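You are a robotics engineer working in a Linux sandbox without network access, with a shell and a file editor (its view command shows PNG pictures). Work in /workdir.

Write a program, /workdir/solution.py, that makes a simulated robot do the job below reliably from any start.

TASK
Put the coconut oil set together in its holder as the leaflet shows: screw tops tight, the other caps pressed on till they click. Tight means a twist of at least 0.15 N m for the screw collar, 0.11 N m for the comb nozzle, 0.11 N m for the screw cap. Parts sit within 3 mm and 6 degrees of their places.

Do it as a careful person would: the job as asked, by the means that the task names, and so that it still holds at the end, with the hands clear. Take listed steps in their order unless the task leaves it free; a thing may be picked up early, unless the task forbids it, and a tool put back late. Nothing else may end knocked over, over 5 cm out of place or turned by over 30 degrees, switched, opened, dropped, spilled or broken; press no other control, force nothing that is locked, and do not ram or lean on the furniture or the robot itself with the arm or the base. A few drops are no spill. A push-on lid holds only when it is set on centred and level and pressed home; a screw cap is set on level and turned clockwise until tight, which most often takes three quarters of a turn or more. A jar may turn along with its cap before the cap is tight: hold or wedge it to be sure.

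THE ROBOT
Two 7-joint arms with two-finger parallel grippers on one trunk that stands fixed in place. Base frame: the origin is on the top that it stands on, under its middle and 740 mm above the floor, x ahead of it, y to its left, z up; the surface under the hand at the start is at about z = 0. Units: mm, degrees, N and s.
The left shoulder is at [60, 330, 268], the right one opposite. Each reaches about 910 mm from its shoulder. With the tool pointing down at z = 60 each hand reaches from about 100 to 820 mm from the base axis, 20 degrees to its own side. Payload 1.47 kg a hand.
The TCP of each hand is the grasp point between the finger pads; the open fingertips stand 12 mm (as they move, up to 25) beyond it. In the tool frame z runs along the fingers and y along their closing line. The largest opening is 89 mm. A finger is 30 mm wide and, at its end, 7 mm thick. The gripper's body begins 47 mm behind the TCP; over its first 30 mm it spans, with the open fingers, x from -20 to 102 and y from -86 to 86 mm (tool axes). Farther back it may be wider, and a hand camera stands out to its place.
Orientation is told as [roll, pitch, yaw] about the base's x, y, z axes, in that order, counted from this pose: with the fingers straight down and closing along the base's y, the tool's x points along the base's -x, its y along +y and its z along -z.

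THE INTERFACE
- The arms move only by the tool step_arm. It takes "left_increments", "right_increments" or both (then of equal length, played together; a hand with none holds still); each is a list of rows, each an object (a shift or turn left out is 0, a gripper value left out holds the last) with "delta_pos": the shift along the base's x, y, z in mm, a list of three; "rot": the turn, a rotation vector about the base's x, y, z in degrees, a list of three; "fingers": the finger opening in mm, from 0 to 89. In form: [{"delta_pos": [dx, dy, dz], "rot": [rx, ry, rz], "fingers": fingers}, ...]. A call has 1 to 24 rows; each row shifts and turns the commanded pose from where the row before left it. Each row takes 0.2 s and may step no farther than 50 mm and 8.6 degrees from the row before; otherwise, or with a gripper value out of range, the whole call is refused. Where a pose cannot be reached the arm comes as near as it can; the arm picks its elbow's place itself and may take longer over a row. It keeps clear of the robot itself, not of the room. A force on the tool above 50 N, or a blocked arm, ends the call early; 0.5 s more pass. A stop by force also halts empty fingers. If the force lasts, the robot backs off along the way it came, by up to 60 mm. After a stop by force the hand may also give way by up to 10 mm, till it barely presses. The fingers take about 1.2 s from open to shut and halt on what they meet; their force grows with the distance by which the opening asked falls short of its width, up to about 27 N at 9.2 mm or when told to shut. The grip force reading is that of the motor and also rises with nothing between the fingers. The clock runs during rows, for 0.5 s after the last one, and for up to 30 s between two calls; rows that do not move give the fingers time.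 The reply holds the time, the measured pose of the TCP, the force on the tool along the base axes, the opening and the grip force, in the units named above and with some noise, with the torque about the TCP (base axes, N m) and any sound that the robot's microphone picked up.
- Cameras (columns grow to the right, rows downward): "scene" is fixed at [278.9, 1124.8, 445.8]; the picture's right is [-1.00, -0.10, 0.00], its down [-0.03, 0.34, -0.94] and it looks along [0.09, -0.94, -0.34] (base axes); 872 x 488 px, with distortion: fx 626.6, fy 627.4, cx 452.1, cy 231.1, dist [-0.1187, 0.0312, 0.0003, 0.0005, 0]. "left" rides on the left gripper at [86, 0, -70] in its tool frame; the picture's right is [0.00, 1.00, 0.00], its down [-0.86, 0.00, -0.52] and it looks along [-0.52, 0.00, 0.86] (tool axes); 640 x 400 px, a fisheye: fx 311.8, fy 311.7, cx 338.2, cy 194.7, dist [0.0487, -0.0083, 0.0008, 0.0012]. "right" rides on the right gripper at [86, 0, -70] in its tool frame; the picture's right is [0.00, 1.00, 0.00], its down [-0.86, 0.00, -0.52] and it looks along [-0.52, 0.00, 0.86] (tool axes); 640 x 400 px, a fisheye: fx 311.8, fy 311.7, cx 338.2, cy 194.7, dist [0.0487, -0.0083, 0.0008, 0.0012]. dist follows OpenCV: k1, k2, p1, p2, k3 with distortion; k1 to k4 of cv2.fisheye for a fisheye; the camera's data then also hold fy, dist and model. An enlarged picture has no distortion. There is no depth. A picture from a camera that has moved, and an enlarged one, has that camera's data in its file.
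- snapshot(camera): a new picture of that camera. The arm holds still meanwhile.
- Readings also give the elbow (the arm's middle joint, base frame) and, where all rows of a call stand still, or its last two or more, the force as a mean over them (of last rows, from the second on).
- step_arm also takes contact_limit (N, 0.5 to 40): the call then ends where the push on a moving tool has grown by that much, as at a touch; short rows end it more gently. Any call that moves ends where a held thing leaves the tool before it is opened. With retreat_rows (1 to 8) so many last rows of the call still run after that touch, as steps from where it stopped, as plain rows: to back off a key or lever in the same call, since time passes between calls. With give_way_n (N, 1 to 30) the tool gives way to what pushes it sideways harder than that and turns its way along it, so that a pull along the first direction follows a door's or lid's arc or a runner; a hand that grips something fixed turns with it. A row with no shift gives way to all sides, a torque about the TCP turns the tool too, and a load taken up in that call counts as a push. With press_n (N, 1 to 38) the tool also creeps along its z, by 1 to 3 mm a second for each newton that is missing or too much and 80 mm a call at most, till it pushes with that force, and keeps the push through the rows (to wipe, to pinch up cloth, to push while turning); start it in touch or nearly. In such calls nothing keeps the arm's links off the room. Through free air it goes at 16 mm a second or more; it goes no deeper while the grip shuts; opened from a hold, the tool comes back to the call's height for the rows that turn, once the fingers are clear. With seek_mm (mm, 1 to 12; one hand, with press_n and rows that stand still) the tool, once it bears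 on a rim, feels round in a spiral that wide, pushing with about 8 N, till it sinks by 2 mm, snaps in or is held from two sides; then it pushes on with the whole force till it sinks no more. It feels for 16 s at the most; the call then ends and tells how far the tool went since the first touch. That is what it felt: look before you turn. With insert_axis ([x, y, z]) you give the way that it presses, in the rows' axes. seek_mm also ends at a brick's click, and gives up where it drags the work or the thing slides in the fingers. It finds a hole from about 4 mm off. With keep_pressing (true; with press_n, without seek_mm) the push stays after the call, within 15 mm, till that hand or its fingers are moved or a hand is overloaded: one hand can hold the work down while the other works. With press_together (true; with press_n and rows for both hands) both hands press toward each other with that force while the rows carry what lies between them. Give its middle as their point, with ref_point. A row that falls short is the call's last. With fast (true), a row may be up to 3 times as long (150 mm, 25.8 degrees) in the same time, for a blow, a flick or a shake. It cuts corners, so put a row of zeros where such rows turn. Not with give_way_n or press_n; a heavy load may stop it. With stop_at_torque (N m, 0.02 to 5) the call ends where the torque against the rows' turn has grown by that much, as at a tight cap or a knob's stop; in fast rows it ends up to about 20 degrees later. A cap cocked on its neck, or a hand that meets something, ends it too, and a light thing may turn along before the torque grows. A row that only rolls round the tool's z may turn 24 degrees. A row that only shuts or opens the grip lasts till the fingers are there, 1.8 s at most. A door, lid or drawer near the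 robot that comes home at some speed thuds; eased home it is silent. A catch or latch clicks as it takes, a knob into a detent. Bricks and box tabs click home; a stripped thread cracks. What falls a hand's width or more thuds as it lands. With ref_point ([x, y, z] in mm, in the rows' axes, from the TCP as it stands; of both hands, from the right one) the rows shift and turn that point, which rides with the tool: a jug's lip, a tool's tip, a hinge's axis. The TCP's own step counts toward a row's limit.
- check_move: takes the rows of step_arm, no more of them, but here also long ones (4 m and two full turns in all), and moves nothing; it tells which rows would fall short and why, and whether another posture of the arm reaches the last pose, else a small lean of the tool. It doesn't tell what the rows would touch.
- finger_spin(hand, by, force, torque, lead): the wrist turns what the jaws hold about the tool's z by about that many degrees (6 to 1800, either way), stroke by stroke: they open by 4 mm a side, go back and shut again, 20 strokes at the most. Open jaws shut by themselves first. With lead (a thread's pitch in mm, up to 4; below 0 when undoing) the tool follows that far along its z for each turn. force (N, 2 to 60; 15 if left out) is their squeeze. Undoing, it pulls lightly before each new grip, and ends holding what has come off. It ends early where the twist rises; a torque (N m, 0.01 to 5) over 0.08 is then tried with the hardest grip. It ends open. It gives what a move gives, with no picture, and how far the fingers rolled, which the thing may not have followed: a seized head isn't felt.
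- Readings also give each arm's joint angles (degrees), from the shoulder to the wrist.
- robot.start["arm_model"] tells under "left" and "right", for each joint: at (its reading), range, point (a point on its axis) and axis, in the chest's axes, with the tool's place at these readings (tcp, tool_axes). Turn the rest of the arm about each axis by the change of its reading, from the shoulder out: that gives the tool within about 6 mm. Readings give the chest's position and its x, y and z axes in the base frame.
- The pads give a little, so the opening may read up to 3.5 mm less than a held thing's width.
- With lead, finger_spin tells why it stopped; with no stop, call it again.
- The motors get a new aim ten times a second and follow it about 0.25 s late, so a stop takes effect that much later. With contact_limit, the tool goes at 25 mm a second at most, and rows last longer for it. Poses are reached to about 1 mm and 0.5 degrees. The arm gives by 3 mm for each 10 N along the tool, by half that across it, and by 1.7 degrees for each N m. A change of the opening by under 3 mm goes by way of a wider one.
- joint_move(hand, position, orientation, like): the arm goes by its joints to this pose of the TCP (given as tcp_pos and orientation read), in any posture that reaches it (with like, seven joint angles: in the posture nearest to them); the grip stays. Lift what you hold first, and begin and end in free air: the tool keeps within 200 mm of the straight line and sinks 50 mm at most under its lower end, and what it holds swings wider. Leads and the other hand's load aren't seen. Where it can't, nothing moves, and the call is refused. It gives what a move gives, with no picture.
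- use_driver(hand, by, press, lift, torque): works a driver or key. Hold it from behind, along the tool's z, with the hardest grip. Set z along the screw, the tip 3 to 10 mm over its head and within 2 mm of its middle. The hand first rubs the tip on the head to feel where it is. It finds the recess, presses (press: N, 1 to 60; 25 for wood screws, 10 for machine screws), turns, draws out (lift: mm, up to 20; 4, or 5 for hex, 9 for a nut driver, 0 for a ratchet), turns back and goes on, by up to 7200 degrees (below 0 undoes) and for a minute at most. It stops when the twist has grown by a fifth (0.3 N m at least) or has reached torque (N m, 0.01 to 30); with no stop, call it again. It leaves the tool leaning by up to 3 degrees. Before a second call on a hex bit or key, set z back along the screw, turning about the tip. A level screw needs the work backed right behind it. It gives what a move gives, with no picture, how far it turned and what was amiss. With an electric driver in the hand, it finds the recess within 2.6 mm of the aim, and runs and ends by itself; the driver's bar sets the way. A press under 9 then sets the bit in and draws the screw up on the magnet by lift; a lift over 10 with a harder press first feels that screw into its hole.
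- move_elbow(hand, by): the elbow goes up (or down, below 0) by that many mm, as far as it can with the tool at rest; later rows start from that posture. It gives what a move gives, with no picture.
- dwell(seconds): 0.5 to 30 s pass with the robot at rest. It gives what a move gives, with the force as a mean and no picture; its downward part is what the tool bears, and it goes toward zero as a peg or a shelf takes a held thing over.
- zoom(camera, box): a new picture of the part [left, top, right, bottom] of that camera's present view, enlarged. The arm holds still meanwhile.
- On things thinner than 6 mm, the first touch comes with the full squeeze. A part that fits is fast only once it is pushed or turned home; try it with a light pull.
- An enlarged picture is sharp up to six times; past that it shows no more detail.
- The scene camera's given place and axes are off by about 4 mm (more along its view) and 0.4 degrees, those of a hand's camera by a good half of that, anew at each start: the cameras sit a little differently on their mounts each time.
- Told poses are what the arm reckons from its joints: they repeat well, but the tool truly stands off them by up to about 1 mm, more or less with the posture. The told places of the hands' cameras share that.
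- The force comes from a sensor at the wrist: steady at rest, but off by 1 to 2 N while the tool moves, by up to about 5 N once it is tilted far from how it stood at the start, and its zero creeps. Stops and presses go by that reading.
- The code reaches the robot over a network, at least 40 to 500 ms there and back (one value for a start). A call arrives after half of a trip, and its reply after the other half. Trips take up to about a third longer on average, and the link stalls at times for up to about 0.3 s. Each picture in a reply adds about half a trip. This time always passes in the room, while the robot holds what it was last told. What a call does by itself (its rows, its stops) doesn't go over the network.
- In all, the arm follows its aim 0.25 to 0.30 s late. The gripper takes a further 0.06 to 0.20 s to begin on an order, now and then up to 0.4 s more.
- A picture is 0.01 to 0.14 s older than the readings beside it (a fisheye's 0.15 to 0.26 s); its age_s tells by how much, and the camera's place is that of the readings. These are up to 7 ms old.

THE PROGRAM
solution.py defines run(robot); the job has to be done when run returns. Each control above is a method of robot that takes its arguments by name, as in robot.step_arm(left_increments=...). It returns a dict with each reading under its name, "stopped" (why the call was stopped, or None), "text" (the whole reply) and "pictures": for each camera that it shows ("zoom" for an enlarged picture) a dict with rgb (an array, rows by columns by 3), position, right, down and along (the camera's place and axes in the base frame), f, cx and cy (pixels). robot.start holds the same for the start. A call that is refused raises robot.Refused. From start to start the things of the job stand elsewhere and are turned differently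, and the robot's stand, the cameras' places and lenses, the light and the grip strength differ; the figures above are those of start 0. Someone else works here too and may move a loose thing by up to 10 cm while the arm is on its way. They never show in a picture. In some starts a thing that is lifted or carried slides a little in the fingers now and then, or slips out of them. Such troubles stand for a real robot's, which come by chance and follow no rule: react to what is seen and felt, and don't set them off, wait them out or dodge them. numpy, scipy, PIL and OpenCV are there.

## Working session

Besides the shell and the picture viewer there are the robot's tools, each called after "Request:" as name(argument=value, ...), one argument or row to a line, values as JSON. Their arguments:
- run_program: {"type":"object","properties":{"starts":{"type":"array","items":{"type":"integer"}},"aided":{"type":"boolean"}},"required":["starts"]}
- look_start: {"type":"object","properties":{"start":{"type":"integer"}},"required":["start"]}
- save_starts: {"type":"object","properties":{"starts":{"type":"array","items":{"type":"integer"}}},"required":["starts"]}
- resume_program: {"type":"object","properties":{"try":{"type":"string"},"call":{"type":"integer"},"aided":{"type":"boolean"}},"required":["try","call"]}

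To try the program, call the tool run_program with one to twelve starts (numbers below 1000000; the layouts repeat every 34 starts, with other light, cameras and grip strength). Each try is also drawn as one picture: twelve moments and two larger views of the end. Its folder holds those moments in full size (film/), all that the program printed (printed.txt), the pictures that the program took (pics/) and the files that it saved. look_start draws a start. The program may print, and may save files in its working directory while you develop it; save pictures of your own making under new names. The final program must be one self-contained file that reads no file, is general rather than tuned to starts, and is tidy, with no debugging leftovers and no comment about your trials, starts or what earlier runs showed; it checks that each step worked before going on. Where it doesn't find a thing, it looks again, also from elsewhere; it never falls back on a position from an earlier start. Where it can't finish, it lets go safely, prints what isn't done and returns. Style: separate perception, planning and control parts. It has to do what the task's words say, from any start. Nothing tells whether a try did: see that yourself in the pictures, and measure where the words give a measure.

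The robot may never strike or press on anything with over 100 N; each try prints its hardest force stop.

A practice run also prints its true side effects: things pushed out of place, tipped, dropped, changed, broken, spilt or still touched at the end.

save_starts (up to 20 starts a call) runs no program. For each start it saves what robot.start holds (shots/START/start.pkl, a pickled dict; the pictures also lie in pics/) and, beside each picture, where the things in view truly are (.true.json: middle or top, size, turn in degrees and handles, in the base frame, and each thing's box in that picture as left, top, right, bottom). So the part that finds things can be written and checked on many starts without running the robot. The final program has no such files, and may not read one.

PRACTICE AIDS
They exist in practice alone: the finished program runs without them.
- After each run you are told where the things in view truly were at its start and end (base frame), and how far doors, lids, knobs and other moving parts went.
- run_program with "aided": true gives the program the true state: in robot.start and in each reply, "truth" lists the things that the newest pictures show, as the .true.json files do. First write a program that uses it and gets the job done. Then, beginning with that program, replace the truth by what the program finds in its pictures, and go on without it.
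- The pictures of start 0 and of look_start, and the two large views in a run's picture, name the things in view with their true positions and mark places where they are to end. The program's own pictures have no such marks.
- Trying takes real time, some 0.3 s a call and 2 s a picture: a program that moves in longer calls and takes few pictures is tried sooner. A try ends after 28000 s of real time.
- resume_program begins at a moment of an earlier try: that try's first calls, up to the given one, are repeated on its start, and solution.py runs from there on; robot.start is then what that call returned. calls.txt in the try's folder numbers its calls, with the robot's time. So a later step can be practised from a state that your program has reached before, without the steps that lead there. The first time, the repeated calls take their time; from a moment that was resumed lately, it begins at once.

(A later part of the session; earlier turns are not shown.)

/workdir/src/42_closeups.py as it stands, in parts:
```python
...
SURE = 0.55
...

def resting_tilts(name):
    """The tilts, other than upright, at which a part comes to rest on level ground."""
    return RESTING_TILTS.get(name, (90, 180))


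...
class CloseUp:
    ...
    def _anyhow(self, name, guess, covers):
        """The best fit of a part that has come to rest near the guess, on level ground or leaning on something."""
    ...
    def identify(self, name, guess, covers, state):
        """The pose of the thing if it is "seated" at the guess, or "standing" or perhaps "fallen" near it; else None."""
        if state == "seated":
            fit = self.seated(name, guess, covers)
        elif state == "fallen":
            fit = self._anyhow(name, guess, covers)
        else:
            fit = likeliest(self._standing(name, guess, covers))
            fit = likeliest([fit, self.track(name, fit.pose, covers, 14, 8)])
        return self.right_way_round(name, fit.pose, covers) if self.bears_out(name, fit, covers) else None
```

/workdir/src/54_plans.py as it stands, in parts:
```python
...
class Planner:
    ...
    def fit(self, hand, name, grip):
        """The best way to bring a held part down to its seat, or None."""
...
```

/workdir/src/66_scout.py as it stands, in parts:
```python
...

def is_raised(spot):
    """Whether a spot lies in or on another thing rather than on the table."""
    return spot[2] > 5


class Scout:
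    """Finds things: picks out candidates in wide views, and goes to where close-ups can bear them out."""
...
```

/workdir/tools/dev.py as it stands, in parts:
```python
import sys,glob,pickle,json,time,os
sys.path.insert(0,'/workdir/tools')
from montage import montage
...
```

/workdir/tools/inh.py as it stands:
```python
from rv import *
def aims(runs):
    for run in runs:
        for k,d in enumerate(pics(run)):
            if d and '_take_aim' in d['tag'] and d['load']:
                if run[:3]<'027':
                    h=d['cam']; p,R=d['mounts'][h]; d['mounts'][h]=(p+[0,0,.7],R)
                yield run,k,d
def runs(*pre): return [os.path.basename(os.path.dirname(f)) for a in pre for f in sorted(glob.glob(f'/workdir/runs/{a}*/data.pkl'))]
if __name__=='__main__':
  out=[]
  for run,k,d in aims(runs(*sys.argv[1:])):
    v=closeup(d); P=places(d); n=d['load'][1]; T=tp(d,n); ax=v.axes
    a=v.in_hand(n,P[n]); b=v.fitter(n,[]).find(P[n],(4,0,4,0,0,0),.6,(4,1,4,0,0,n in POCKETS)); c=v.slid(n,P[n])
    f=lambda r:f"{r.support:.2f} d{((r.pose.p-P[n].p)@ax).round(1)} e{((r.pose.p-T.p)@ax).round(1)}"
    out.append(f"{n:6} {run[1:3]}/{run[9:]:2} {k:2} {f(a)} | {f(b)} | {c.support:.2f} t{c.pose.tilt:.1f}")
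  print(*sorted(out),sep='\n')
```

```bash
cd /workdir && cat src/54_plans.py
```

```text
SWINGS = (0, -30, 30, -60, 60)
SPARE_OPENING = 14.0
ROLL_LIMIT = 152.0
TRAVEL_HEIGHT = 122.0
SLIDE_ROOM = 22.0
HOVER = {"roller": 22.0, "nozzle": 20.0}
LEANS = (0, -15, 15, -30, 30, 45, -45, 60, 70)
RAISING_LEANS = (55, 62, 48, -42, -32)
RAISED_BY = {"pump": 72.0, "nozzle": 60.0}
GOOD_SCORE = 3.0


class Move(NamedTuple):
    """A way to a tool pose: from a height at which the arm may travel to a hover, and on in a straight line."""

    hand: str
    high: Pose
    hover: Pose
    goal: Pose
    opening: float
    postures: np.ndarray
    score: float


class Leg(NamedTuple):
    """How a part is picked up, and where it is then set down on the table unless it goes to its seat."""

    name: str
    pick: Move
    spot: np.ndarray | None
    score: float


def other_hand(hand):
    return HANDS[1 - HANDS.index(hand)]


def regrip_opening(name):
    return 50.0 if name == "nozzle" else PARTS[name].width + 10


def fitting_leans(name):
    return LEANS[:1] if PARTS[name].how == "screw" else LEANS[:5]


def ways_to_pick(pose):
    """The leans, each with how shy the grasp is, for moving a part elsewhere; the plainest come first."""
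    if is_upright(pose):
        return [(lean, shy) for shy in (0, 1) for lean in LEANS]
    flat = [(lean, shy) for shy in (0, 1, -1) for lean in LEANS[:5]]
    return [(lean, 0) for lean in RAISING_LEANS] + flat * is_lying(pose)


def grips(name, opening):
    return -4.0 < opening - PARTS[name].width < 2.0


def bearing(pose):
    """How a part is turned on the table."""
    return heading(pose.R[:, 2]) if is_lying(pose) else pose.yaw


def clear_of_comb(comb, most):
    """How far back, at `most`, the fingers should turn so as not to shut on a comb that is turned by `comb` against them."""
    angles = np.arange(0, most + 1, 3.0)
    askew = np.abs(wrap(angles - comb, 180))
    return angles[np.argmax(np.where(askew < 26, angles - 2 * askew, -100))]


def reaching(name, point, facing, lean):
    """The tool pose that has the fingertips round a point of a part, with their lower corner at its height."""
    tool, side = Pose.tool((0, 0, 0), facing, lean), -np.sign(lean) or 1.0
    corner = point + side * level(facing) * FINGER_HALF_WIDTH * max(0.0, 1 - abs(lean) / 45)
    return tool.shifted(corner - tool @ (side * FINGER_HALF_WIDTH, 0, fingertip(PARTS[name].width)))


def under(name, pose, along):
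    """How deep the fingertips go at a point of a lying part's axis."""
    x, y, z = pose @ (0, 0, along)
    return np.array([x, y, max(lowest(name, pose) + 1.2, z - 14)])


def grasp(name, pose, facing, lean, shy=0):
    """The tool pose that grips a part.

    A `shy` grasp takes less of a standing part, and takes a lying one nearer to its top (1) or its foot (-1).
    """
    part, height = PARTS[name], SHAPES[name].height
    if not is_lying(pose):
        back = (-np.sign(lean) or 1.0) * level(facing) * 9 * (1 - abs(lean) / 90)
        point = pose @ (0, 0, part.reach if is_upright(pose) else height - 3)
        return reaching(name, point + shy * (back + UP * np.clip(part.waist - part.reach - 8, 0, 5)), facing, lean)
    along = part.waist + shy * (height / 4.5 if name in POCKETS else 6)
    if abs(lean) > 30:
        cos, sin = level(abs(lean))[:2]
        along = RAISED_BY.get(name, np.clip(2 * FINGER_HALF_WIDTH * cos + 1, along, along + (part.width / 2 - 1) * cos / sin))
    return reaching(name, under(name, pose, along), facing, lean)


def pinches(name, pose, lean, opening):
    """Grasps of a fallen part from all sides and off its middle too, each with what speaks for it."""
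    skin, depth = pose @ SHAPES[name].skin, under(name, pose, SHAPES[name].middle[2])[2]
    for askew in range(0, 360, 15):
        facing = bearing(pose) + askew
        x, y, _ = (skin @ turn(UP * facing)).T
        for off in np.linspace(-1, 1, 7):
            middle = np.interp(off, (-1, 1), (x.min() - 5, x.max() + 5))
            caught = y[np.abs(x - middle) < FINGER_HALF_WIDTH + 3]
            if np.ptp(caught) + 7 < opening:
                point = turn(UP * facing) @ (middle, (caught.min() + caught.max()) / 2, depth)
                yield reaching(name, point, facing, lean), -0.15 * abs(wrap(askew, 90)) - 4 * abs(off)


def centred(name, grip):
    """A part's pose in the tool frame once the fingers have pushed it to their middle and turned it square."""
    if name in POCKETS:
        side = max((sign * grip.R[:, k] for k in (0, 1) for sign in (-1, 1)), key=lambda axis: axis[1])
        grip = grip.turned(np.degrees(np.cross(side, (0, 1, 0))), grip @ (0, 0, PARTS[name].waist))
    return grip.shifted([0, -(grip @ (0, 0, PARTS[name].waist))[1], 0])


def facings(name, pose, lean):
    """The headings that the camera may have in a grasp; a lying part is gripped so that it can be raised."""
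    if is_lying(pose):
        return bearing(pose) + np.array([180 * (lean > 0)] if lean else [0, 180])
    if name == "nozzle":
        return pose.yaw + np.add.outer([0, 180], [0, -13, 13, -26, 26]).ravel()
    return pose.yaw + np.arange(0, 360, 90 if name in POCKETS else 15)


def load_balls(name, grip):
    """Balls (x, y, z, radius) that fill a held part, in the tool frame."""
    corners = SHAPES[name].corners
    radius = np.hypot(corners[:, 0], corners[:, 1]).max()
    heights = np.linspace(radius / 2, SHAPES[name].height - radius / 2, 5)
    return np.c_[grip @ np.outer(heights, UP), np.full(5, radius)]


def lowest_finger_point(tool, opening):
    return (tool @ [(x, 0, fingertip(opening)) for x in (-FINGER_HALF_WIDTH, FINGER_HALF_WIDTH)])[:, 2].min()


def between(a, b):
    return Pose((a.p + b.p) / 2, a.R)


def best_of(options):
    return max(filter(None, options), key=lambda option: option.score, default=None)


def first_good(options):
    """The first option that is good enough, or else the best."""
    poor = []
    for option in filter(None, options):
        if option.score > GOOD_SCORE:
            return option
        poor.append(option)
    return best_of(poor)


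class Planner:
    """Chooses hands, grasps and postures. The hand that is not at work waits in one of its resting postures."""

    def __init__(self, world, chains):
        self.world, self.chains = world, chains
        self.stand = stand_solids([chain.shoulder for chain in chains.values()])
        self.rests = {hand: self._rests(hand) for hand in HANDS}
        self.failures = []

    def body(self, hand, opening, skip=(), load=None, others=(), travelling=False):
        """The arm among its obstacles; of the other arm, only the column and shoulder count unless `others` are given."""
        shoulder = self.chains[other_hand(hand)].shoulder
        others = [Capsule(shoulder * [1, 1, 0], shoulder, 52, COLUMN_GAP), *(others or [Capsule(shoulder, shoulder + 60 * UP, 52, SELF_GAP)])]
        solids = self.world.solids(skip) + self.stand + others + [self.world.blanket()] * travelling
        return Body(self.chains[hand], solids, opening, load)

    def _rests(self, hand):
        """Postures with the hand high up round its own shoulder, each with the arm's solids."""
        chain, rests = self.chains[hand], []
        body = Body(chain, self.world.table.walls() + self.stand + [Wall(-UP, -290.0)], FULL_OPENING)
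        for azimuth in range(30, -150, -20):
            a = chain.sense * azimuth
            found = body.follow([[Pose.tool(chain.shoulder + reach * level(a) + UP * rise, a)]
                                 for reach, rise in ((230, 170), (410, 110))])
            found = [q[0] for _, gap, _, q in found if gap > 25]
            if rests and not found:
                break
            rests += found
        return [(q, chain.solids(q, FULL_OPENING)) for q in rests]

    def room(self, hand, postures, solids):
        """How far these postures of an arm stay from the solids."""
        return Body(self.chains[hand], [], FULL_OPENING).gap_to(np.atleast_2d(postures), solids).min()

    def rests_for(self, hand, postures, now, way=None):
        """The other arm's resting postures that leave room for these postures, and best for the way there too."""
        way = postures if way is None else way
        rated = [(0.1 * np.abs(q - now)[:4].sum() - min(self.room(hand, way, solids), 60), q)
                 for q, solids in self.rests[other_hand(hand)] if self.room(hand, postures, solids) > 0]
        return [q for _, q in sorted(rated, key=lambda entry: entry[0])]

    def _distrust(self, hand, goal):
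        """How much it speaks against a move that one like it has failed before."""
        return sum(4.0 + 9.0 * (np.linalg.norm(turn_vector(goal.R @ failed.goal.R.T)) < 25) for failed in self.failures
                   if failed.hand == hand and np.linalg.norm((goal.p - failed.goal.p)[:2]) < 25)

    def _best(self, hand, body, hovers, goals, rise, bonus=0.0):
        """The best of the ways to these goals; `rise` is how far over its goal a way has to begin."""
        options = body.follow([[hover, between(hover, goal), goal] for hover, goal in zip(hovers, goals)], SWINGS)
        distrust = np.array([self._distrust(hand, goal) for goal in goals])
        bonus = bonus - distrust
        options = sorted((option for option in options if distrust[option[2]] < 25), key=lambda option: -option[0] - bonus[option[2]])
        asides = [np.zeros(3)] + [80 * level(a) for a in range(0, 360, 45)]
        moves = []
        for score, _, i, postures in options[:10]:
            if moves and best_of(moves).score > score + bonus[i] - 3:
                break
            hover, goal = hovers[i], goals[i]
            highs = [hover.shifted(aside + UP * max(goal.p[2] + rise - hover.p[2], 0)) for aside in asides]
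            ups = body.follow([[between(hover, high), high] for high in highs], start=postures[0])
            if ups:
                up_score, _, k, up = max(ups, key=lambda option: min(option[0], score) - 8 * (option[2] > 0))
                postures = np.vstack([up[::-1], postures])
                room = max(self.room(hand, postures, solids) for _, solids in self.rests[other_hand(hand)])
                if room > 4:
                    score = min(score, up_score + 5, room - 15) + bonus[i]
                    moves.append(Move(hand, highs[k], hover, goal, body.opening, postures, score))
        return best_of(moves)

    def _taking(self, hand, name, pose, opening):
        return self.body(hand, opening, [name] + self.world.in_line_with(pose.p))

    def _take(self, hand, name, pose, goals, opening, bonus):
        """The best way to one of these grasps of a part, or None."""
        depth = (pose @ SHAPES[name].corners)[:, 2].max() + 20 - lowest_finger_point(goals[0], opening)
        if name == "pump" and is_upright(pose):
            hovers = [goal.shifted(UP * 66) for goal in goals]
        else:
            hovers = [goal.shifted(-goal.R[:, 2] * depth) for goal in goals]
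        return self._best(hand, self._taking(hand, name, pose, opening), hovers, goals, TRAVEL_HEIGHT - lowest(name, pose), bonus)

    def pick(self, hand, name, pose, lean=0.0, shy=0):
        """The best way to take hold of a part, or None."""
        headings = facings(name, pose, lean)
        askew = np.abs(wrap(headings - pose.yaw, 180)) if name == "nozzle" and is_upright(pose) else 0
        return self._take(hand, name, pose, [grasp(name, pose, facing, lean, shy) for facing in headings],
                          PARTS[name].width + SPARE_OPENING, -0.1 * askew - 2 * abs(shy))

    def can_follow(self, name, move):
        """Whether a hand that is at the hover of a pick can go on with this changed one."""
        body = self._taking(move.hand, name, self.world.places[name], move.opening)
        return bool(body.follow([[move.hover, between(move.hover, move.goal), move.goal]], start=move.postures[2]))

    def put(self, hand, name, grip, places, clear, skip=(), bonus=0.0):
        """The best way to bring a held part down into one of these poses from above the height `clear`, or None."""
        goals = [place @ grip.inverse() for place in places]
        low = lowest(name, places[0])
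        body = self.body(hand, PARTS[name].width + SPARE_OPENING, [name, *skip])
        hovers = [goal.shifted(UP * (clear - low)) for goal in goals]
        return self._best(hand, body, hovers, goals, max(TRAVEL_HEIGHT, clear + SLIDE_ROOM) - low, bonus)

    def fit(self, hand, name, grip):
        """The best way to bring a held part down to its seat, or None."""
        seat = self.world.seat(name)
        stack = [other for other in self.world.in_line_with(seat.p) if other != name]
        clear = self.world.top(stack + ["holder"]) + HOVER.get(name, 14.0)
        places = [Pose.upright(seat.p, seat.yaw + yaw) for yaw in range(0, 360, 90 if name in POCKETS else 15)]
        if PARTS[name].how != "screw":
            return self.put(hand, name, grip, places, clear, stack)
        moves = [self.put(hand, name, grip, places[k:k + 6], clear, stack) for k in range(0, len(places), 6)]
        return best_of(self._wound_back(move, name) for move in moves if move)

    def set_down(self, hand, name, grip, spot):
        """The best way to stand a held part on the table, or else to leave it there so that a new grip can raise it."""
        tilt = 0 if grip.R[2, 2] < -0.3 else resting_tilts(name)[0] if grip.R[2, 2] < 0.8 else 180
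        attitude = turn([0, tilt, 0]) @ turn(UP * -heading(grip.R[2]))
        places = [Pose(spot, turn(UP * yaw) @ attitude) for yaw in range(0, 360, 30)]
        fingers = lowest_finger_point(places[0] @ grip.inverse(), PARTS[name].width)
        lift = max(-lowest(name, places[0]), 1.0 - fingers)
        places = [place.shifted(UP * lift) for place in places]
        bonus = np.array([-20.0 * (is_lying(place) and not self.pick(hand, name, place, RAISING_LEANS[0])) for place in places])
        return self.put(hand, name, grip, places, lowest(name, places[0]) + 35, bonus=bonus)

    def regrip(self, name):
        """The best way to take hold of a part that is on its seat, or None."""
        pose = self.world.places[name]
        return first_good(best_of(self.pick(hand, name, pose, lean) for hand in HANDS) for lean in fitting_leans(name))

    def leg(self, name):
        """The next leg of a part's way to its seat, or None."""
        pose = self.world.places[name]
        fits = functools.cache(lambda hand, lean: self.fit(hand, name, grasp(name, Pose(), 0, lean).inverse()))
        picks = functools.cache(lambda hand, lean, shy: self.pick(hand, name, pose, lean, shy))

        def direct(hand, lean):
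            pick = is_upright(pose) and fits(hand, lean) and picks(hand, lean, 0)
            return Leg(name, pick, None, min(fits(hand, lean).score, pick.score)) if pick else None

        def options():
            for lean in fitting_leans(name):
                yield best_of(direct(hand, lean) for hand in HANDS)
                fit = best_of(fits(hand, lean) for hand in HANDS)
                if fit and name != "pump" and not (direct(fit.hand, lean) and direct(fit.hand, lean).score == fit.score):
                    relay = first_good(self._relay(name, best_of(picks(hand, *way) for hand in HANDS), fit.hand, lean)
                                       for way in ways_to_pick(pose))
                    yield relay and relay._replace(score=min(relay.score, fit.score) - 0.5)

        if name == "pump" and is_lying(pose):
            return (first_good(self._raised(name, picks(hand, lean, 0)) for lean in RAISING_LEANS for hand in HANDS)
                    or self._aside(name, [way for way in ways_to_pick(pose) if abs(way[0]) < 20 and way[1] < 1]))
        return first_good(options())

    def snatch(self, name):
        """A leg that gets a fallen part out into the open by whatever of it the fingers can reach, or None."""
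        pose = self.world.places[name]

        def options():
            for lean, spare in itertools.product(LEANS[:5], (1, 2, 3.3)):
                opening = PARTS[name].width + spare * SPARE_OPENING
                grasps = list(pinches(name, pose, lean, opening))
                if grasps:
                    goals, bonus = zip(*grasps)
                    yield best_of(self._take(hand, name, pose, goals, opening, np.array(bonus) + 8) for hand in HANDS)

        return None if is_upright(pose) else self._into_the_open(name, first_good(options()))

    def clearing(self, name):
        """A leg that takes a loose neighbour out of the way of a part, or None."""
        places = self.world.places
        apart = {other: np.linalg.norm(pose.p - places[name] @ SHAPES[name].middle) for other, pose in places.items()
                 if other in PARTS and other not in (name, "pump") and not self.world.is_over_its_seat(other)}
        legs = (self._aside(other, ways_to_pick(places[other])) for other in sorted(apart, key=apart.get) if apart[other] < 120)
        return next(filter(None, legs), None)

    def _aside(self, name, ways):
        """A leg to any free spot."""
        pose = self.world.places[name]
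        return self._into_the_open(name, first_good(best_of(self.pick(hand, name, pose, *way) for hand in HANDS) for way in ways))

    def _into_the_open(self, name, pick):
        return pick and Leg(name, pick, self.free_spots(pick.goal.p, pick.hand)[0], pick.score)

    def _raised(self, name, pick):
        """A leg straight to the seat, for a lying part that cannot stand on the table."""
        fit = pick and self.fit(pick.hand, name, pick.goal.inverse() @ self.world.places[name])
        return fit and Leg(name, pick, None, min(pick.score, fit.score))

    def _relay(self, name, pick, next_hand, next_lean):
        """A leg to a free spot from which the hand that can fit the part can pick it up."""
        pose = self.world.places[name]
        for spot in self.free_spots(pose.p, pick.hand, next_hand)[:6] if pick else ():
            put = self.set_down(pick.hand, name, pick.goal.inverse() @ pose, spot)
            again = put and self.pick(next_hand, name, Pose(spot), next_lean)
            if again and min(put.score, again.score) > GOOD_SCORE:
                return Leg(name, pick, spot, pick.score)
        return None

    def free_spots(self, near, *hands):
        """Clear places on the table that suit these hands, the best first."""
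        cells = self.world.table.cells[::12, ::12].reshape(-1, 3)
        solids = self.world.solids() + self.stand
        room = np.min([solid.distance(cells + UP * z) for solid in solids for z in (10, 90)], 0)
        room = np.minimum(room, self.world.table.margin(cells) - 40)
        offsets = [(cells - self.chains[hand].shoulder)[:, :2] for hand in hands]
        strain = sum(np.abs(np.linalg.norm(v, axis=1) - 420) + 10 * np.maximum(np.abs(heading(v)) - INWARD_LIMIT, 0) for v in offsets)
        cost = strain / len(hands) + 0.1 * np.linalg.norm(cells - near, axis=1) - 2 * np.minimum(room, 130)
        return [cells[i] for i in np.argsort(cost) if room[i] > 50]

    def roll_range(self, hand, name, q, others=()):
        """How far the wrist can turn clockwise, and how far back, with the fingers open for a new grip."""
        chain = self.chains[hand]
        body = self.body(hand, regrip_opening(name), self.world.in_line_with(chain.pose(q).p) + [name], others=others)
        sign = -np.sign(chain.forward(q)[3][0, 6, 2])
        ranges = []
        for direction in (sign, -sign):
            rolls = np.arange(0, ROLL_LIMIT - direction * q[6], 6.0)
            free = body.gap(q + np.outer(direction * rolls, np.eye(7)[6])) > 4 if len(rolls) else []
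            ranges.append(6.0 * max(np.cumprod(free).sum() - 1, 0))
        return ranges

    def _wound_back(self, move, name):
        """The same move with the wrist turned back as far as it can, to leave room for screwing."""
        ahead, back = np.min([self.roll_range(move.hand, name, q) for q in move.postures[[0, 2, -1]]], 0)
        spare = max(back - 12, 0)
        high, hover, goal = (pose.turned(UP * spare, pose.p) for pose in (move.high, move.hover, move.goal))
        roll = np.eye(7)[6] * np.sign(self.chains[move.hand].forward(move.postures[0])[3][0, 6, 2])
        postures = np.vstack([move.postures + spare * roll, move.postures[-1] - np.outer(np.linspace(-back, ahead, 7), roll)])
        return Move(move.hand, high, hover, goal, move.opening, postures, move.score + 0.1 * min(ahead + back - 200, 40))
```

```bash
cd /workdir && cat tools/ghost.py; cat tools/fal.py; cat tools/drop.py; cat tools/build.py; cat src/36_fitting.py
```

```text
"""false finds of absent parts in the holder-top close-ups"""
from inh import *
last=[None]; _b=CloseUp.bears_out
def wb(s,n,f,c): last[0]=f; return _b(s,n,f,c)
CloseUp.bears_out=wb
D=pics('033_start24'); ims=[]; labs=[]
for n in sys.argv[1].split(','):
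  out=[]
  for k in list(range(83,93))+list(range(95,107)):
    d=D[k]
    if '_close_up' not in d['tag']: continue
    v=closeup(d); P=places(d); H=P['holder']
    spots=[H@Pose(s) for s in HOLDER_TOP]; g=min(spots,key=lambda s:np.linalg.norm(v.picture.project(s.p+UP*8)-320))
    pose=v.identify(n,g,[(SHAPES[m],p) for m,p in P.items()],'fallen'); f=last[0]
    out.append(f'{f.support:.2f}/{f.count}'+'*'*bool(pose))
    if pose: ims.append(draw(v.picture,[(SHAPES[n],f.pose)],v.hand,count=150)); labs.append(f'{n}/{k} {f.support:.2f}')
  print(n,*out,flush=True)
if ims: cv2.imwrite('/workdir/view/%s.png'%os.environ.get('O','a'),montage(ims[:12],4,.45,labs[:12]))
"""identify(fallen) on all logged close-ups of fallen parts"""
from inh import *
import time
H={n:SHAPES[n].height for n in PARTS}; rng=np.random.default_rng(0); seen={}; ims=[]; labs=[]
last=[None]; _b=CloseUp.bears_out
def wb(s,n,f,c): last[0]=f; return _b(s,n,f,c)
CloseUp.bears_out=wb
for run in runs(*sys.argv[2:]):
  for k,d in enumerate(pics(run)):
    if not d or not('_close_up' in d['tag'] or '_grip' in d['tag']): continue
    v=None
    for n,t in d['T'].items():
        if n not in PARTS or (sys.argv[1]!='all' and n not in sys.argv[1].split(',')) or (d['load'] and d['load'][1]==n): continue
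        lo,hi=t['foot_top_z']; c=np.array(t['centre'])
        if (abs(hi-lo-H[n])<1.3 and (abs(lo)<1 or lo>45 or 6<lo<31)) or c[2]>60: continue
        v=v or closeup(d); px=v.picture.project(c)
        if not v.picture.inside(px,130) or v.picture.focus[0]/np.linalg.norm(c-v.picture.pose.p)<1.5: continue
        key=(run,n,tuple((c//25).tolist())); seen[key]=seen.get(key,0)+1
        if seen[key]>2: continue
        cov=[(SHAPES[m],p) for m,p in places(d).items() if m!=n]; t0=time.process_time()
        floor=32*(lo>22); P=v.identify(n,Pose(np.r_[c[:2]+rng.normal(0,4,2),floor]),cov,'fallen'); f=last[0]
        e=f.pose@SHAPES[n].middle-c
        ok=P is not None and np.linalg.norm(e)<3.5
        print('ok ' if ok else 'NONE' if P is None else 'OFF',run[1:3],run[9:],k,n,f'{f.support:.2f}/{f.count} t{f.pose.tilt:.0f} e{e.round(0)} z{lo:.0f},{hi:.0f} {time.process_time()-t0:.0f}s',flush=True) if not ok or os.environ.get('V') else None
        seen[ok]=seen.get(ok,0)+1
        if not ok: ims.append(draw(v.picture,[(SHAPES[n],f.pose)],v.hand,count=150)); labs.append(f'{run[9:]}/{k}')
print(seen.get(True),seen.get(False))
if ims: cv2.imwrite('/workdir/view/a.png',montage(ims[:12],4,.45,labs[:12]))
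# ---------------------------------------------------------------- drop test
ATTEMPTS=12
_dropped=set(); _travel=Crew.travel; _rng=[None]; _cur=[None]
def _wtravel(self,hand,postures):
    if _rng[0] is None: _rng[0]=np.random.default_rng(int(abs(self.link.robot.start['left_tcp_pos'][0])*1000)); _dropped.update(n for n in PARTS if _rng[0].uniform()>SHARE.get(n,.5))
    if self.load and self.load.hand==hand and self.load.name not in _dropped and _cur[0]==self.load.name:
        n=self.load.name; _dropped.add(n); arm=self.arms[hand]; q=np.atleast_2d(postures)[0]; f=_rng[0].uniform(-.3,.7)
        if f>0 and self.planner.room(hand,np.linspace(arm.q,q,8),self.solids(other_hand(hand)))>20:
            r=self._route(hand,q)
            if r: arm.joints(arm.q+f*(r[0]-arm.q))
        arm.play([{'fingers':PARTS[n].width+9.,'delta_pos':[*_rng[0].uniform(-12,12,2),0]},{'delta_pos':[*_rng[0].uniform(-12,12,2),0]},{}]); arm.fingers(0)
        log('PRINT DROP',n,arm.pose.p); raise Trouble('dropped')
    return _travel(self,hand,postures)
Crew.travel=_wtravel
SHARE={'brown':.2,'white':.2,'blue':.3,'pump':.6}
def run(robot):
    job=Job(robot); job.look_round(); done={'holder'}
    for n,p in PARTS.items():
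        if p.onto in done and (n!='cap' or 'roller' in done) and (n not in('collar','hood') or 'pump' in done) and (n!='button' or 'collar' in done):
            _cur[0]=n
            try: job.put_on(n); done.add(n)
            except DeadEnd as e:
                print('DEADEND',e)
                with contextlib.suppress(Trouble):
                    if job.crew.load: job._unload()
    _print('MISSING',set(PARTS)-done)
run=_wrap_run(run)
def print(*a): log('PRINT',*a)
import sys,glob,os
def source(): return ''.join(open(f).read() for f in sorted(glob.glob('/workdir/src/*.py')))
if __name__=='__main__':
    s=source()
    for f in sys.argv[1:]: s+='\n\n'+open(f).read()
    open('/workdir/solution.py','w').write(s); compile(s,'solution.py','exec'); print(len(s.splitlines()),'lines')


# ======================================================================================
# Perception: fitting a shape to the edges in pictures
# ======================================================================================

class Fit:
    """A pose found in pictures, and the share of the shape's edges that they bear out."""

    def __init__(self, pose, support=0.0, count=0):
        self.pose, self.support, self.count = pose, support, count

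    @property
    def weight(self):
        """How many edges speak for the pose, less a little for those that do not."""
        return (self.support - 0.2) * self.count


class Fitter:
    """Fits one shape; `views` pairs each picture with the (shape, pose) of what may cover it.

    A change of pose has six numbers: a shift in mm and a turn in degrees about the shape's middle,
    both in `axes`. `slack` tells how large each of them may be; 0 fixes it.
    """

    def __init__(self, shape, views, axes=np.eye(3)):
        self.shape, self.views, self.axes = shape, views, axes

    def changed(self, pose, change):
        return pose.turned(self.axes @ change[3:], pose @ self.shape.middle).shifted(self.axes @ change[:3])

    def edges(self, pose, count):
        """For each view: the picture, the points on the edges, their pixels and the normals there."""
        for picture, covers in self.views:
            points, along = self.shape.outline(pose, picture, covers, count)
            if len(points):
                pixels = picture.project(pose @ points)
                tangent = unit(picture.project(pose @ (points + 0.1 * along)) - pixels)
                yield picture, pose @ points, pixels, tangent[:, ::-1] * [1, -1]

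    def search(self, pose, slack, step, keep=3):
        """The best few rough fits on a grid whose steps move the shape by about `step` mm."""
        middle = pose @ self.shape.middle
        arm = np.linalg.norm(self.shape.corners - self.shape.middle, axis=1).mean()
        steps = np.r_[[step] * 3, [np.degrees(step / arm)] * 3]
        grid = np.stack(np.meshgrid(*[np.arange(-n, n + 1) * s for n, s in zip(np.round(slack / steps), steps)],
                                    indexing="ij"), -1)
        changes = grid.reshape(-1, 6)
        rotations = turn(changes[:, 3:] @ self.axes.T).astype(np.float32)
        centres = (middle + changes[:, :3] @ self.axes.T).astype(np.float32)
        score, count = np.zeros(len(changes)), 0
        for picture, points, _, normals in self.edges(pose, 130):
            blur = step * picture.focus[0] / np.linalg.norm(middle - picture.pose.p)
            moved = (points - middle).astype(np.float32) @ rotations.transpose(0, 2, 1) + centres[:, None]
            score += picture.edginess(picture.project(moved), normals, blur).sum(1)
            count += len(points)
        score = score.reshape(grid.shape[:-1])
        peaks = np.flatnonzero(score == ndimage.maximum_filter(score, 3))
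        peaks = peaks[np.argsort(-score.ravel()[peaks])][:keep]
        return [Fit(self.changed(pose, changes[i]), score.ravel()[i] / max(count, 1), count) for i in peaks]

    def refine(self, pose, slack, reach, prior=None):
        """Draws the shape onto the edges that lie within about `reach` mm."""
        free, prior = np.asarray(slack) > 0, prior or pose
        weights = 1 / np.asarray(slack, float)[free]
        support = count = 0
        for share in (1, 1, 0.6, 0.4, 0.25, 0.15, 0.1):
            middle = pose @ self.shape.middle
            spent = np.r_[(middle - prior @ self.shape.middle) @ self.axes, turn_vector(pose.R @ prior.R.T) @ self.axes]
            rows, misses, support, count = [np.diag(weights)], [-spent[free] * weights], 0, 0
            for picture, points, pixels, normals in self.edges(pose, 300):
                scale = picture.focus[0] / np.linalg.norm(middle - picture.pose.p)
                width = max(share * reach * scale, 1.2)
                offsets, strength = picture.edges_near(pixels, normals, width)
                pull = np.stack([((picture.project(points + 0.05 * axis) - pixels) * normals).sum(1) / 0.05
                                 for axis in self.axes.T], 1)
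                J = np.c_[pull, np.radians(np.cross((points - middle) @ self.axes, pull))][:, free]
                trust = np.sqrt(strength) / (1 + (offsets / width) ** 2) / (2 * width)
                rows.append(J * trust[:, None])
                misses.append(offsets * trust)
                support += (strength * np.exp(-(offsets / max(0.2 * scale, 1.2)) ** 2 / 2)).sum()
                count += len(points)
            change = np.zeros(6)
            change[free] = np.linalg.lstsq(np.vstack(rows), np.concatenate(misses), rcond=None)[0]
            pose = self.changed(pose, change)
        return Fit(pose, support / max(count, 1), count)

    def find(self, pose, span, step, slack=None, keep=3):
        """Searches within `span` of the pose, refines what it finds and keeps what explains the most edges."""
        span = np.array(span, float)
        slack = span if slack is None else np.array(slack, float)
        fits = [self.refine(rough.pose, slack, 1.2 * step, pose) for rough in self.search(pose, span, step, keep)]
        return max(fits, key=lambda fit: fit.weight)
```

```bash
cd /workdir && python3 - <<'E'
import sys
sys.path.insert(0,'/workdir/tools'); from ed import *
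p='src/42_closeups.py'
sub(p,'''            fit = self._anyhow(name, guess, covers)
        else:
''','''            fit = self._anyhow(name, guess, covers)
            if is_raised(guess.p) and (fit.support < SURE - 0.04 or fit.count < 100):
                return None
        else:
''')
sub(p,'''def resting_tilts(name):''','''def is_raised(spot):
    """Whether a spot lies in or on another thing rather than on the table."""
    return spot[2] > 5


def resting_tilts(name):''')
sub('src/66_scout.py','''def is_raised(spot):
    """Whether a spot lies in or on another thing rather than on the table."""
    return spot[2] > 5


''','')
E
cd tools && (time timeout 560 python3 fal.py all 024 027 029 030 033) 2>&1 | tail -30
```

```text
OFF 30 26 54 roller 0.65/218 t131 e[-1. -6. -0.] z-6,23 2s
OFF 30 28 72 nozzle 0.53/227 t96 e[ 1. -1.  4.] z-14,31 5s
NONE 30 31 61 nozzle 0.00/0 t0 e[ 5. -1.  1.] z-5,75 4s
OFF 33 23 35 brown 0.51/260 t90 e[-10.   7.   0.] z0,42 4s
NONE 33 31 51 white 0.12/261 t0 e[ 3. 19. 21.] z0,56 3s
119 5

real	4m16.386s
user	4m14.045s
sys	0m2.677s
```

View /workdir/view/a.png

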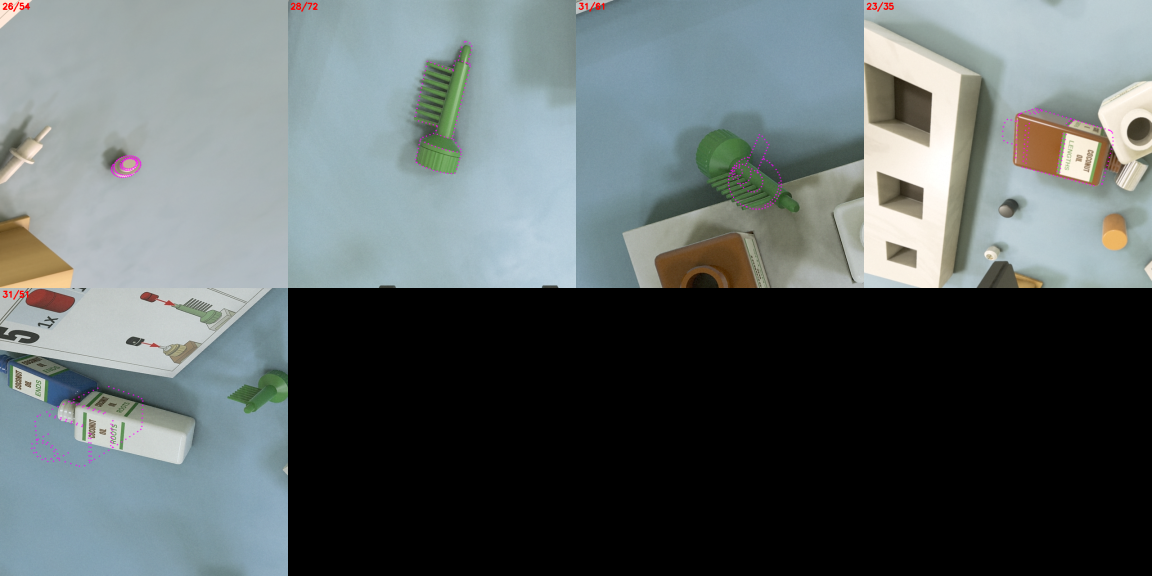

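```bash
cd /workdir && cat tools/both.sh; (cd tools; timeout 500 python3 fake.py 33 2>&1 | tail -5); python3 tools/build.py tools/dbg.py tools/drop.py
```

```text
#!/bin/bash
# runs a tool on all layouts in two processes
export OMP_NUM_THREADS=1 OPENBLAS_NUM_THREADS=1
cd /workdir
python3 "$@" 0 1 2 3 5 6 7 8 9 10 11 12 13 14 15 16 > /tmp/f1.txt 2>&1 &
python3 "$@" 17 18 19 20 21 22 23 24 25 26 27 28 29 30 31 32 33 > /tmp/f2.txt 2>&1
wait; cat /tmp/f1.txt /tmp/f2.txt
33 moves 53 18s
2772 lines
```

Request:
run_program(
  starts=[23,24,30,27,33,2,9,13],
  aided=true,
)

```text
start 23: the program ran to its end; ended at 1180 s after 633 calls; force stops 0; side effects: none; picture: runs/034_start23/film.png
truly, at the start (base frame, mm): marble bottle holder middle [218.0, 210.0, 16.0], turned -133.0 degrees; brown square bottle middle [337.0, 210.0, 44.0], turned -127.0 degrees; white square bottle middle [440.0, 211.0, 49.0], turned -172.0 degrees; blue square bottle middle [439.0, 520.0, 36.0], turned -114.0 degrees; pump middle [231.0, 40.0, 50.0], turned -135.0 degrees; screw collar middle [410.0, 320.0, 10.0], turned -122.0 degrees; pump button middle [291.0, 160.0, 8.0], turned -118.0 degrees; pump hood middle [393.0, 102.0, 17.0], turned -55.0 degrees; comb nozzle middle [560.0, 269.0, 36.0], turned -128.0 degrees; tip cap middle [492.0, 174.0, 8.0], turned 82.0 degrees; roller ball insert middle [241.0, 112.0, 10.0], turned 54.0 degrees; screw cap middle [387.0, 164.0, 15.0], turned -78.0 degrees; leaflet middle [633.0, 90.0, 133.0], turned -139.0 degrees
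truly, at the end (base frame, mm): marble bottle holder middle [218.0, 210.0, 16.0], turned -133.0 degrees; brown square bottle middle [274.0, 269.0, 52.0], turned 137.0 degrees; white square bottle middle [218.0, 209.0, 57.0], turned -134.0 degrees; blue square bottle middle [165.0, 153.0, 44.0], turned 136.0 degrees; pump middle [274.0, 270.0, 79.0], turned -95.0 degrees; screw collar middle [274.0, 269.0, 95.0], turned 115.0 degrees; pump button middle [274.0, 270.0, 122.0], turned 161.0 degrees; pump hood middle [274.0, 269.0, 117.0], turned 48.0 degrees; comb nozzle middle [215.0, 207.0, 131.0], turned -146.0 degrees; tip cap middle [218.0, 209.0, 165.0], turned -112.0 degrees; screw cap middle [165.0, 153.0, 83.0], turned 68.0 degrees; leaflet middle [635.0, 87.0, 133.0], turned -139.0 degrees
MISSING set()

start 24: the program ran to its end; ended at 827 s after 465 calls; force stops 0; side effects: none; picture: runs/034_start24/film.png
truly, at the start (base frame, mm): marble bottle holder middle [372.0, -275.0, 16.0], turned 44.0 degrees; brown square bottle middle [473.0, -404.0, 44.0], turned -98.0 degrees; white square bottle middle [296.0, -119.0, 49.0], turned 13.0 degrees; blue square bottle middle [174.0, -293.0, 36.0], turned 29.0 degrees; pump middle [526.0, -335.0, 50.0], turned -45.0 degrees; screw collar middle [289.0, -436.0, 10.0], turned 70.0 degrees; pump button middle [412.0, -418.0, 8.0], turned 132.0 degrees; pump hood middle [360.0, -491.0, 17.0], turned 68.0 degrees; comb nozzle middle [195.0, -103.0, 36.0], turned -78.0 degrees; tip cap middle [142.0, 32.0, 8.0], turned -96.0 degrees; roller ball insert middle [632.0, -443.0, 10.0], turned 129.0 degrees; screw cap middle [575.0, -578.0, 15.0], turned 144.0 degrees; leaflet middle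 [578.0, -42.0, 133.0], turned -55.0 degrees
truly, at the end (base frame, mm): marble bottle holder middle [372.0, -275.0, 16.0], turned 44.0 degrees; brown square bottle middle [312.0, -332.0, 52.0], turned 44.0 degrees; white square bottle middle [372.0, -275.0, 57.0], turned 43.0 degrees; blue square bottle middle [428.0, -221.0, 44.0], turned -47.0 degrees; pump middle [313.0, -331.0, 79.0], turned 50.0 degrees; screw collar middle [312.0, -332.0, 95.0], turned -54.0 degrees; pump button middle [313.0, -331.0, 122.0], turned 94.0 degrees; pump hood middle [312.0, -332.0, 117.0], turned 120.0 degrees; comb nozzle middle [375.0, -276.0, 131.0], turned -24.0 degrees; tip cap middle [372.0, -275.0, 165.0], turned -133.0 degrees; screw cap middle [428.0, -221.0, 83.0], turned -26.0 degrees; leaflet middle [578.0, -42.0, 133.0], turned -55.0 degrees
MISSING set()

start 30: the program ran to its end; ended at 1519 s after 802 calls; force stops 0; side effects: none; picture: runs/034_start30/film.png
truly, at the start (base frame, mm): marble bottle holder middle [337.0, 248.0, 16.0], turned -137.0 degrees; brown square bottle middle [257.0, 337.0, 44.0], turned -28.0 degrees; white square bottle middle [441.0, 127.0, 49.0], turned 31.0 degrees; blue square bottle middle [253.0, 427.0, 36.0], turned -146.0 degrees; pump middle [231.0, 40.0, 50.0], turned -135.0 degrees; screw collar middle [335.0, 111.0, 10.0], turned 120.0 degrees; pump button middle [170.0, 85.0, 8.0], turned -84.0 degrees; pump hood middle [207.0, 262.0, 17.0], turned -123.0 degrees; comb nozzle middle [526.0, 318.0, 36.0], turned -41.0 degrees; tip cap middle [402.0, 189.0, 8.0], turned -32.0 degrees; roller ball insert middle [23.0, -83.0, 10.0], turned -40.0 degrees; screw cap middle [223.0, 110.0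, 15.0], turned -165.0 degrees; leaflet middle [540.0, 4.0, 133.0], turned -133.0 degrees
truly, at the end (base frame, mm): marble bottle holder middle [337.0, 248.0, 16.0], turned -137.0 degrees; brown square bottle middle [398.0, 304.0, 52.0], turned -138.0 degrees; white square bottle middle [337.0, 248.0, 57.0], turned 42.0 degrees; blue square bottle middle [280.0, 195.0, 44.0], turned 43.0 degrees; pump middle [397.0, 304.0, 79.0], turned -41.0 degrees; screw collar middle [398.0, 304.0, 95.0], turned 104.0 degrees; pump hood middle [398.0, 304.0, 117.0], turned -145.0 degrees; comb nozzle middle [340.0, 245.0, 131.0], turned -52.0 degrees; tip cap middle [337.0, 248.0, 165.0], turned -8.0 degrees; roller ball insert middle [280.0, 195.0, 84.0], turned 68.0 degrees; screw cap middle [260.0, 166.0, 47.0], turned -48.0 degrees; leaflet middle [571.0, 4.0, 133.0], turned -134.0 degrees
MISSING {'cap'}

start 27: the program ran to its end; ended at 1455 s after 755 calls; force stops 0; side effects: none; picture: runs/034_start27/film.png
truly, at the start (base frame, mm): marble bottle holder middle [349.0, 243.0, 16.0], turned -137.0 degrees; brown square bottle middle [258.0, 404.0, 44.0], turned -94.0 degrees; white square bottle middle [703.0, 301.0, 49.0], turned 34.0 degrees; blue square bottle middle [427.0, 202.0, 36.0], turned 4.0 degrees; pump middle [231.0, 40.0, 50.0], turned -135.0 degrees; screw collar middle [285.0, -88.0, 10.0], turned 63.0 degrees; pump button middle [48.0, 95.0, 8.0], turned 56.0 degrees; pump hood middle [146.0, 175.0, 17.0], turned -150.0 degrees; comb nozzle middle [326.0, 107.0, 36.0], turned -55.0 degrees; tip cap middle [223.0, 327.0, 8.0], turned 85.0 degrees; roller ball insert middle [207.0, 220.0, 10.0], turned -167.0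 degrees; screw cap middle [172.0, 79.0, 15.0], turned 12.0 degrees; leaflet middle [532.0, 106.0, 133.0], turned -134.0 degrees
truly, at the end (base frame, mm): marble bottle holder middle [349.0, 243.0, 16.0], turned -137.0 degrees; brown square bottle middle [410.0, 298.0, 52.0], turned -138.0 degrees; white square bottle middle [349.0, 243.0, 57.0], turned 42.0 degrees; blue square bottle middle [292.0, 190.0, 44.0], turned -49.0 degrees; screw collar middle [410.0, 298.0, 95.0], turned -102.0 degrees; pump hood middle [410.0, 298.0, 117.0], turned -131.0 degrees; comb nozzle middle [351.0, 239.0, 131.0], turned -64.0 degrees; tip cap middle [349.0, 243.0, 165.0], turned 39.0 degrees; screw cap middle [292.0, 190.0, 83.0], turned 173.0 degrees; leaflet middle [532.0, 106.0, 133.0], turned -134.0 degrees
MISSING set()

start 33: the program ran to its end; ended at 1140 s after 659 calls; force stops 0; side effects: none; picture: runs/034_start33/film.png
truly, at the start (base frame, mm): marble bottle holder middle [301.0, -252.0, 16.0], turned -159.0 degrees; brown square bottle middle [215.0, -35.0, 44.0], turned 75.0 degrees; white square bottle middle [58.0, 128.0, 49.0], turned 167.0 degrees; blue square bottle middle [70.0, -114.0, 36.0], turned -16.0 degrees; pump middle [526.0, -335.0, 50.0], turned -45.0 degrees; screw collar middle [637.0, -262.0, 10.0], turned -103.0 degrees; pump button middle [363.0, -387.0, 8.0], turned 108.0 degrees; pump hood middle [412.0, -416.0, 17.0], turned 137.0 degrees; comb nozzle middle [268.0, 32.0, 36.0], turned 135.0 degrees; tip cap middle [191.0, 44.0, 8.0], turned 165.0 degrees; roller ball insert middle [347.0, -427.0, 10.0], turned -75.0 degrees; screw cap middle [472.0, -427.0, 15.0], turned -18.0 degrees; leaflet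 middle [559.0, 15.0, 133.0], turned -47.0 degrees
truly, at the end (base frame, mm): marble bottle holder middle [301.0, -252.0, 16.0], turned -159.0 degrees; brown square bottle middle [377.0, -222.0, 52.0], turned 21.0 degrees; white square bottle middle [301.0, -252.0, 57.0], turned -70.0 degrees; blue square bottle middle [228.0, -281.0, 44.0], turned -68.0 degrees; pump middle [377.0, -222.0, 79.0], turned -54.0 degrees; screw collar middle [377.0, -222.0, 95.0], turned 132.0 degrees; pump button middle [377.0, -222.0, 122.0], turned 160.0 degrees; pump hood middle [377.0, -222.0, 117.0], turned 162.0 degrees; comb nozzle middle [300.0, -256.0, 131.0], turned -103.0 degrees; tip cap middle [301.0, -252.0, 165.0], turned 151.0 degrees; roller ball insert middle [228.0, -281.0, 84.0], turned 41.0 degrees; screw cap middle [429.0, -426.0, 12.0], turned -67.0 degrees; leaflet middle [549.0, 43.0, 133.0], turned -48.0 degrees
MISSING {'cap'}

start 2: the program ran to its end; ended at 1105 s after 632 calls; force stops 0; side effects: none; picture: runs/034_start2/film.png
truly, at the start (base frame, mm): marble bottle holder middle [230.0, -153.0, 16.0], turned -45.0 degrees; brown square bottle middle [201.0, 73.0, 44.0], turned -30.0 degrees; white square bottle middle [132.0, -10.0, 49.0], turned 105.0 degrees; blue square bottle middle [270.0, -18.0, 36.0], turned -52.0 degrees; pump middle [455.0, -264.0, 50.0], turned -45.0 degrees; screw collar middle [455.0, -166.0, 10.0], turned 55.0 degrees; pump button middle [343.0, -310.0, 8.0], turned -158.0 degrees; pump hood middle [347.0, -145.0, 17.0], turned -71.0 degrees; comb nozzle middle [349.0, -74.0, 36.0], turned 120.0 degrees; tip cap middle [235.0, -286.0, 8.0], turned -179.0 degrees; roller ball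 insert middle [401.0, -188.0, 10.0], turned -105.0 degrees; screw cap middle [401.0, -471.0, 15.0], turned 75.0 degrees; leaflet middle [538.0, -3.0, 133.0], turned -50.0 degrees
truly, at the end (base frame, mm): marble bottle holder middle [230.0, -153.0, 16.0], turned -45.0 degrees; brown square bottle middle [172.0, -95.0, 52.0], turned -45.0 degrees; white square bottle middle [230.0, -153.0, 57.0], turned -136.0 degrees; blue square bottle middle [285.0, -209.0, 44.0], turned -45.0 degrees; pump middle [172.0, -96.0, 79.0], turned 81.0 degrees; screw collar middle [172.0, -95.0, 95.0], turned 153.0 degrees; pump button middle [172.0, -96.0, 122.0], turned -75.0 degrees; pump hood middle [172.0, -95.0, 117.0], turned -88.0 degrees; comb nozzle middle [227.0, -154.0, 131.0], turned -171.0 degrees; tip cap middle [230.0, -153.0, 165.0], turned -139.0 degrees; roller ball insert middle [297.0, -8.0, 10.0], turned 124.0 degrees; screw cap middle [401.0, -471.0, 15.0], turned 75.0 degrees; leaflet middle [538.0, -3.0, 133.0], turned -50.0 degrees
MISSING {'roller', 'cap'}

start 9: the program ran to its end; ended at 940 s after 488 calls; force stops 0; side effects: none; picture: runs/034_start9/film.png
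truly, at the start (base frame, mm): marble bottle holder middle [336.0, 317.0, 16.0], turned 131.0 degrees; brown square bottle middle [593.0, 534.0, 44.0], turned -171.0 degrees; white square bottle middle [638.0, 351.0, 49.0], turned -66.0 degrees; blue square bottle middle [295.0, 201.0, 36.0], turned 112.0 degrees; pump middle [231.0, 40.0, 50.0], turned -135.0 degrees; screw collar middle [111.0, 48.0, 10.0], turned -100.0 degrees; pump button middle [280.0, 130.0, 8.0], turned 58.0 degrees; pump hood middle [95.0, -95.0, 17.0], turned 164.0 degrees; comb nozzle middle [249.0, 286.0, 36.0], turned -53.0 degrees; tip cap middle [439.0, 163.0, 8.0], turned -165.0 degrees; roller ball insert middle [354.0, 16.0, 10.0], turned -114.0 degrees; screw cap middle [294.0, -40.0, 15.0], turned 2.0 degrees; leaflet middle [642.0, 61.0, 133.0], turned -133.0 degrees
truly, at the end (base frame, mm): marble bottle holder middle [336.0, 317.0, 16.0], turned 131.0 degrees; brown square bottle middle [390.0, 255.0, 52.0], turned 131.0 degrees; white square bottle middle [335.0, 317.0, 57.0], turned -140.0 degrees; blue square bottle middle [285.0, 376.0, 44.0], turned 130.0 degrees; pump middle [390.0, 254.0, 80.0], turned -94.0 degrees; screw collar middle [196.0, 27.0, 76.0], turned -102.0 degrees; pump button middle [280.0, 130.0, 8.0], turned 58.0 degrees; pump hood middle [95.0, -95.0, 17.0], turned 164.0 degrees; comb nozzle middle [339.0, 318.0, 131.0], turned 13.0 degrees; tip cap middle [335.0, 317.0, 165.0], turned -138.0 degrees; screw cap middle [285.0, 376.0, 83.0], turned -146.0 degrees; leaflet middle [642.0, 61.0, 133.0], turned -133.0 degrees
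MISSING {'hood', 'collar', 'button'}

start 13: the program ran to its end; ended at 2519 s after 1132 calls; force stops 0; side effects: none; picture: runs/034_start13/film.png
truly, at the start (base frame, mm): marble bottle holder middle [236.0, 202.0, 16.0], turned 21.0 degrees; brown square bottle middle [404.0, 331.0, 44.0], turned 143.0 degrees; white square bottle middle [626.0, 150.0, 49.0], turned 48.0 degrees; blue square bottle middle [514.0, 216.0, 36.0], turned 34.0 degrees; pump middle [160.0, -31.0, 50.0], turned -135.0 degrees; screw collar middle [287.0, -15.0, 10.0], turned -49.0 degrees; pump button middle [123.0, -169.0, 8.0], turned 101.0 degrees; pump hood middle [23.0, 170.0, 17.0], turned 41.0 degrees; comb nozzle middle [311.0, 438.0, 36.0], turned -50.0 degrees; tip cap middle [384.0, 175.0, 8.0], turned 97.0 degrees; roller ball insert middle [373.0, 123.0, 10.0], turned 75.0 degrees; leaflet middle [459.0, -57.0, 133.0], turned -134.0 degrees
truly, at the end (base frame, mm): marble bottle holder middle [236.0, 202.0, 16.0], turned 21.0 degrees; brown square bottle middle [130.0, 61.0, 44.0], turned 126.0 degrees; white square bottle middle [237.0, 202.0, 57.0], turned 20.0 degrees; blue square bottle middle [310.0, 229.0, 44.0], turned 20.0 degrees; pump middle [160.0, -31.0, 50.0], turned -135.0 degrees; screw collar middle [287.0, -15.0, 10.0], turned -49.0 degrees; pump button middle [123.0, -169.0, 8.0], turned 101.0 degrees; pump hood middle [196.0, 59.0, 17.0], turned 73.0 degrees; comb nozzle middle [238.0, 198.0, 131.0], turned -73.0 degrees; tip cap middle [237.0, 202.0, 165.0], turned -150.0 degrees; roller ball insert middle [310.0, 229.0, 84.0], turned 80.0 degrees; screw cap middle [47.0, 56.0, 15.0], turned -178.0 degrees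; leaflet middle [459.0, -57.0, 133.0], turned -134.0 degrees
MISSING {'collar', 'hood', 'brown', 'pump', 'cap', 'button'}
```

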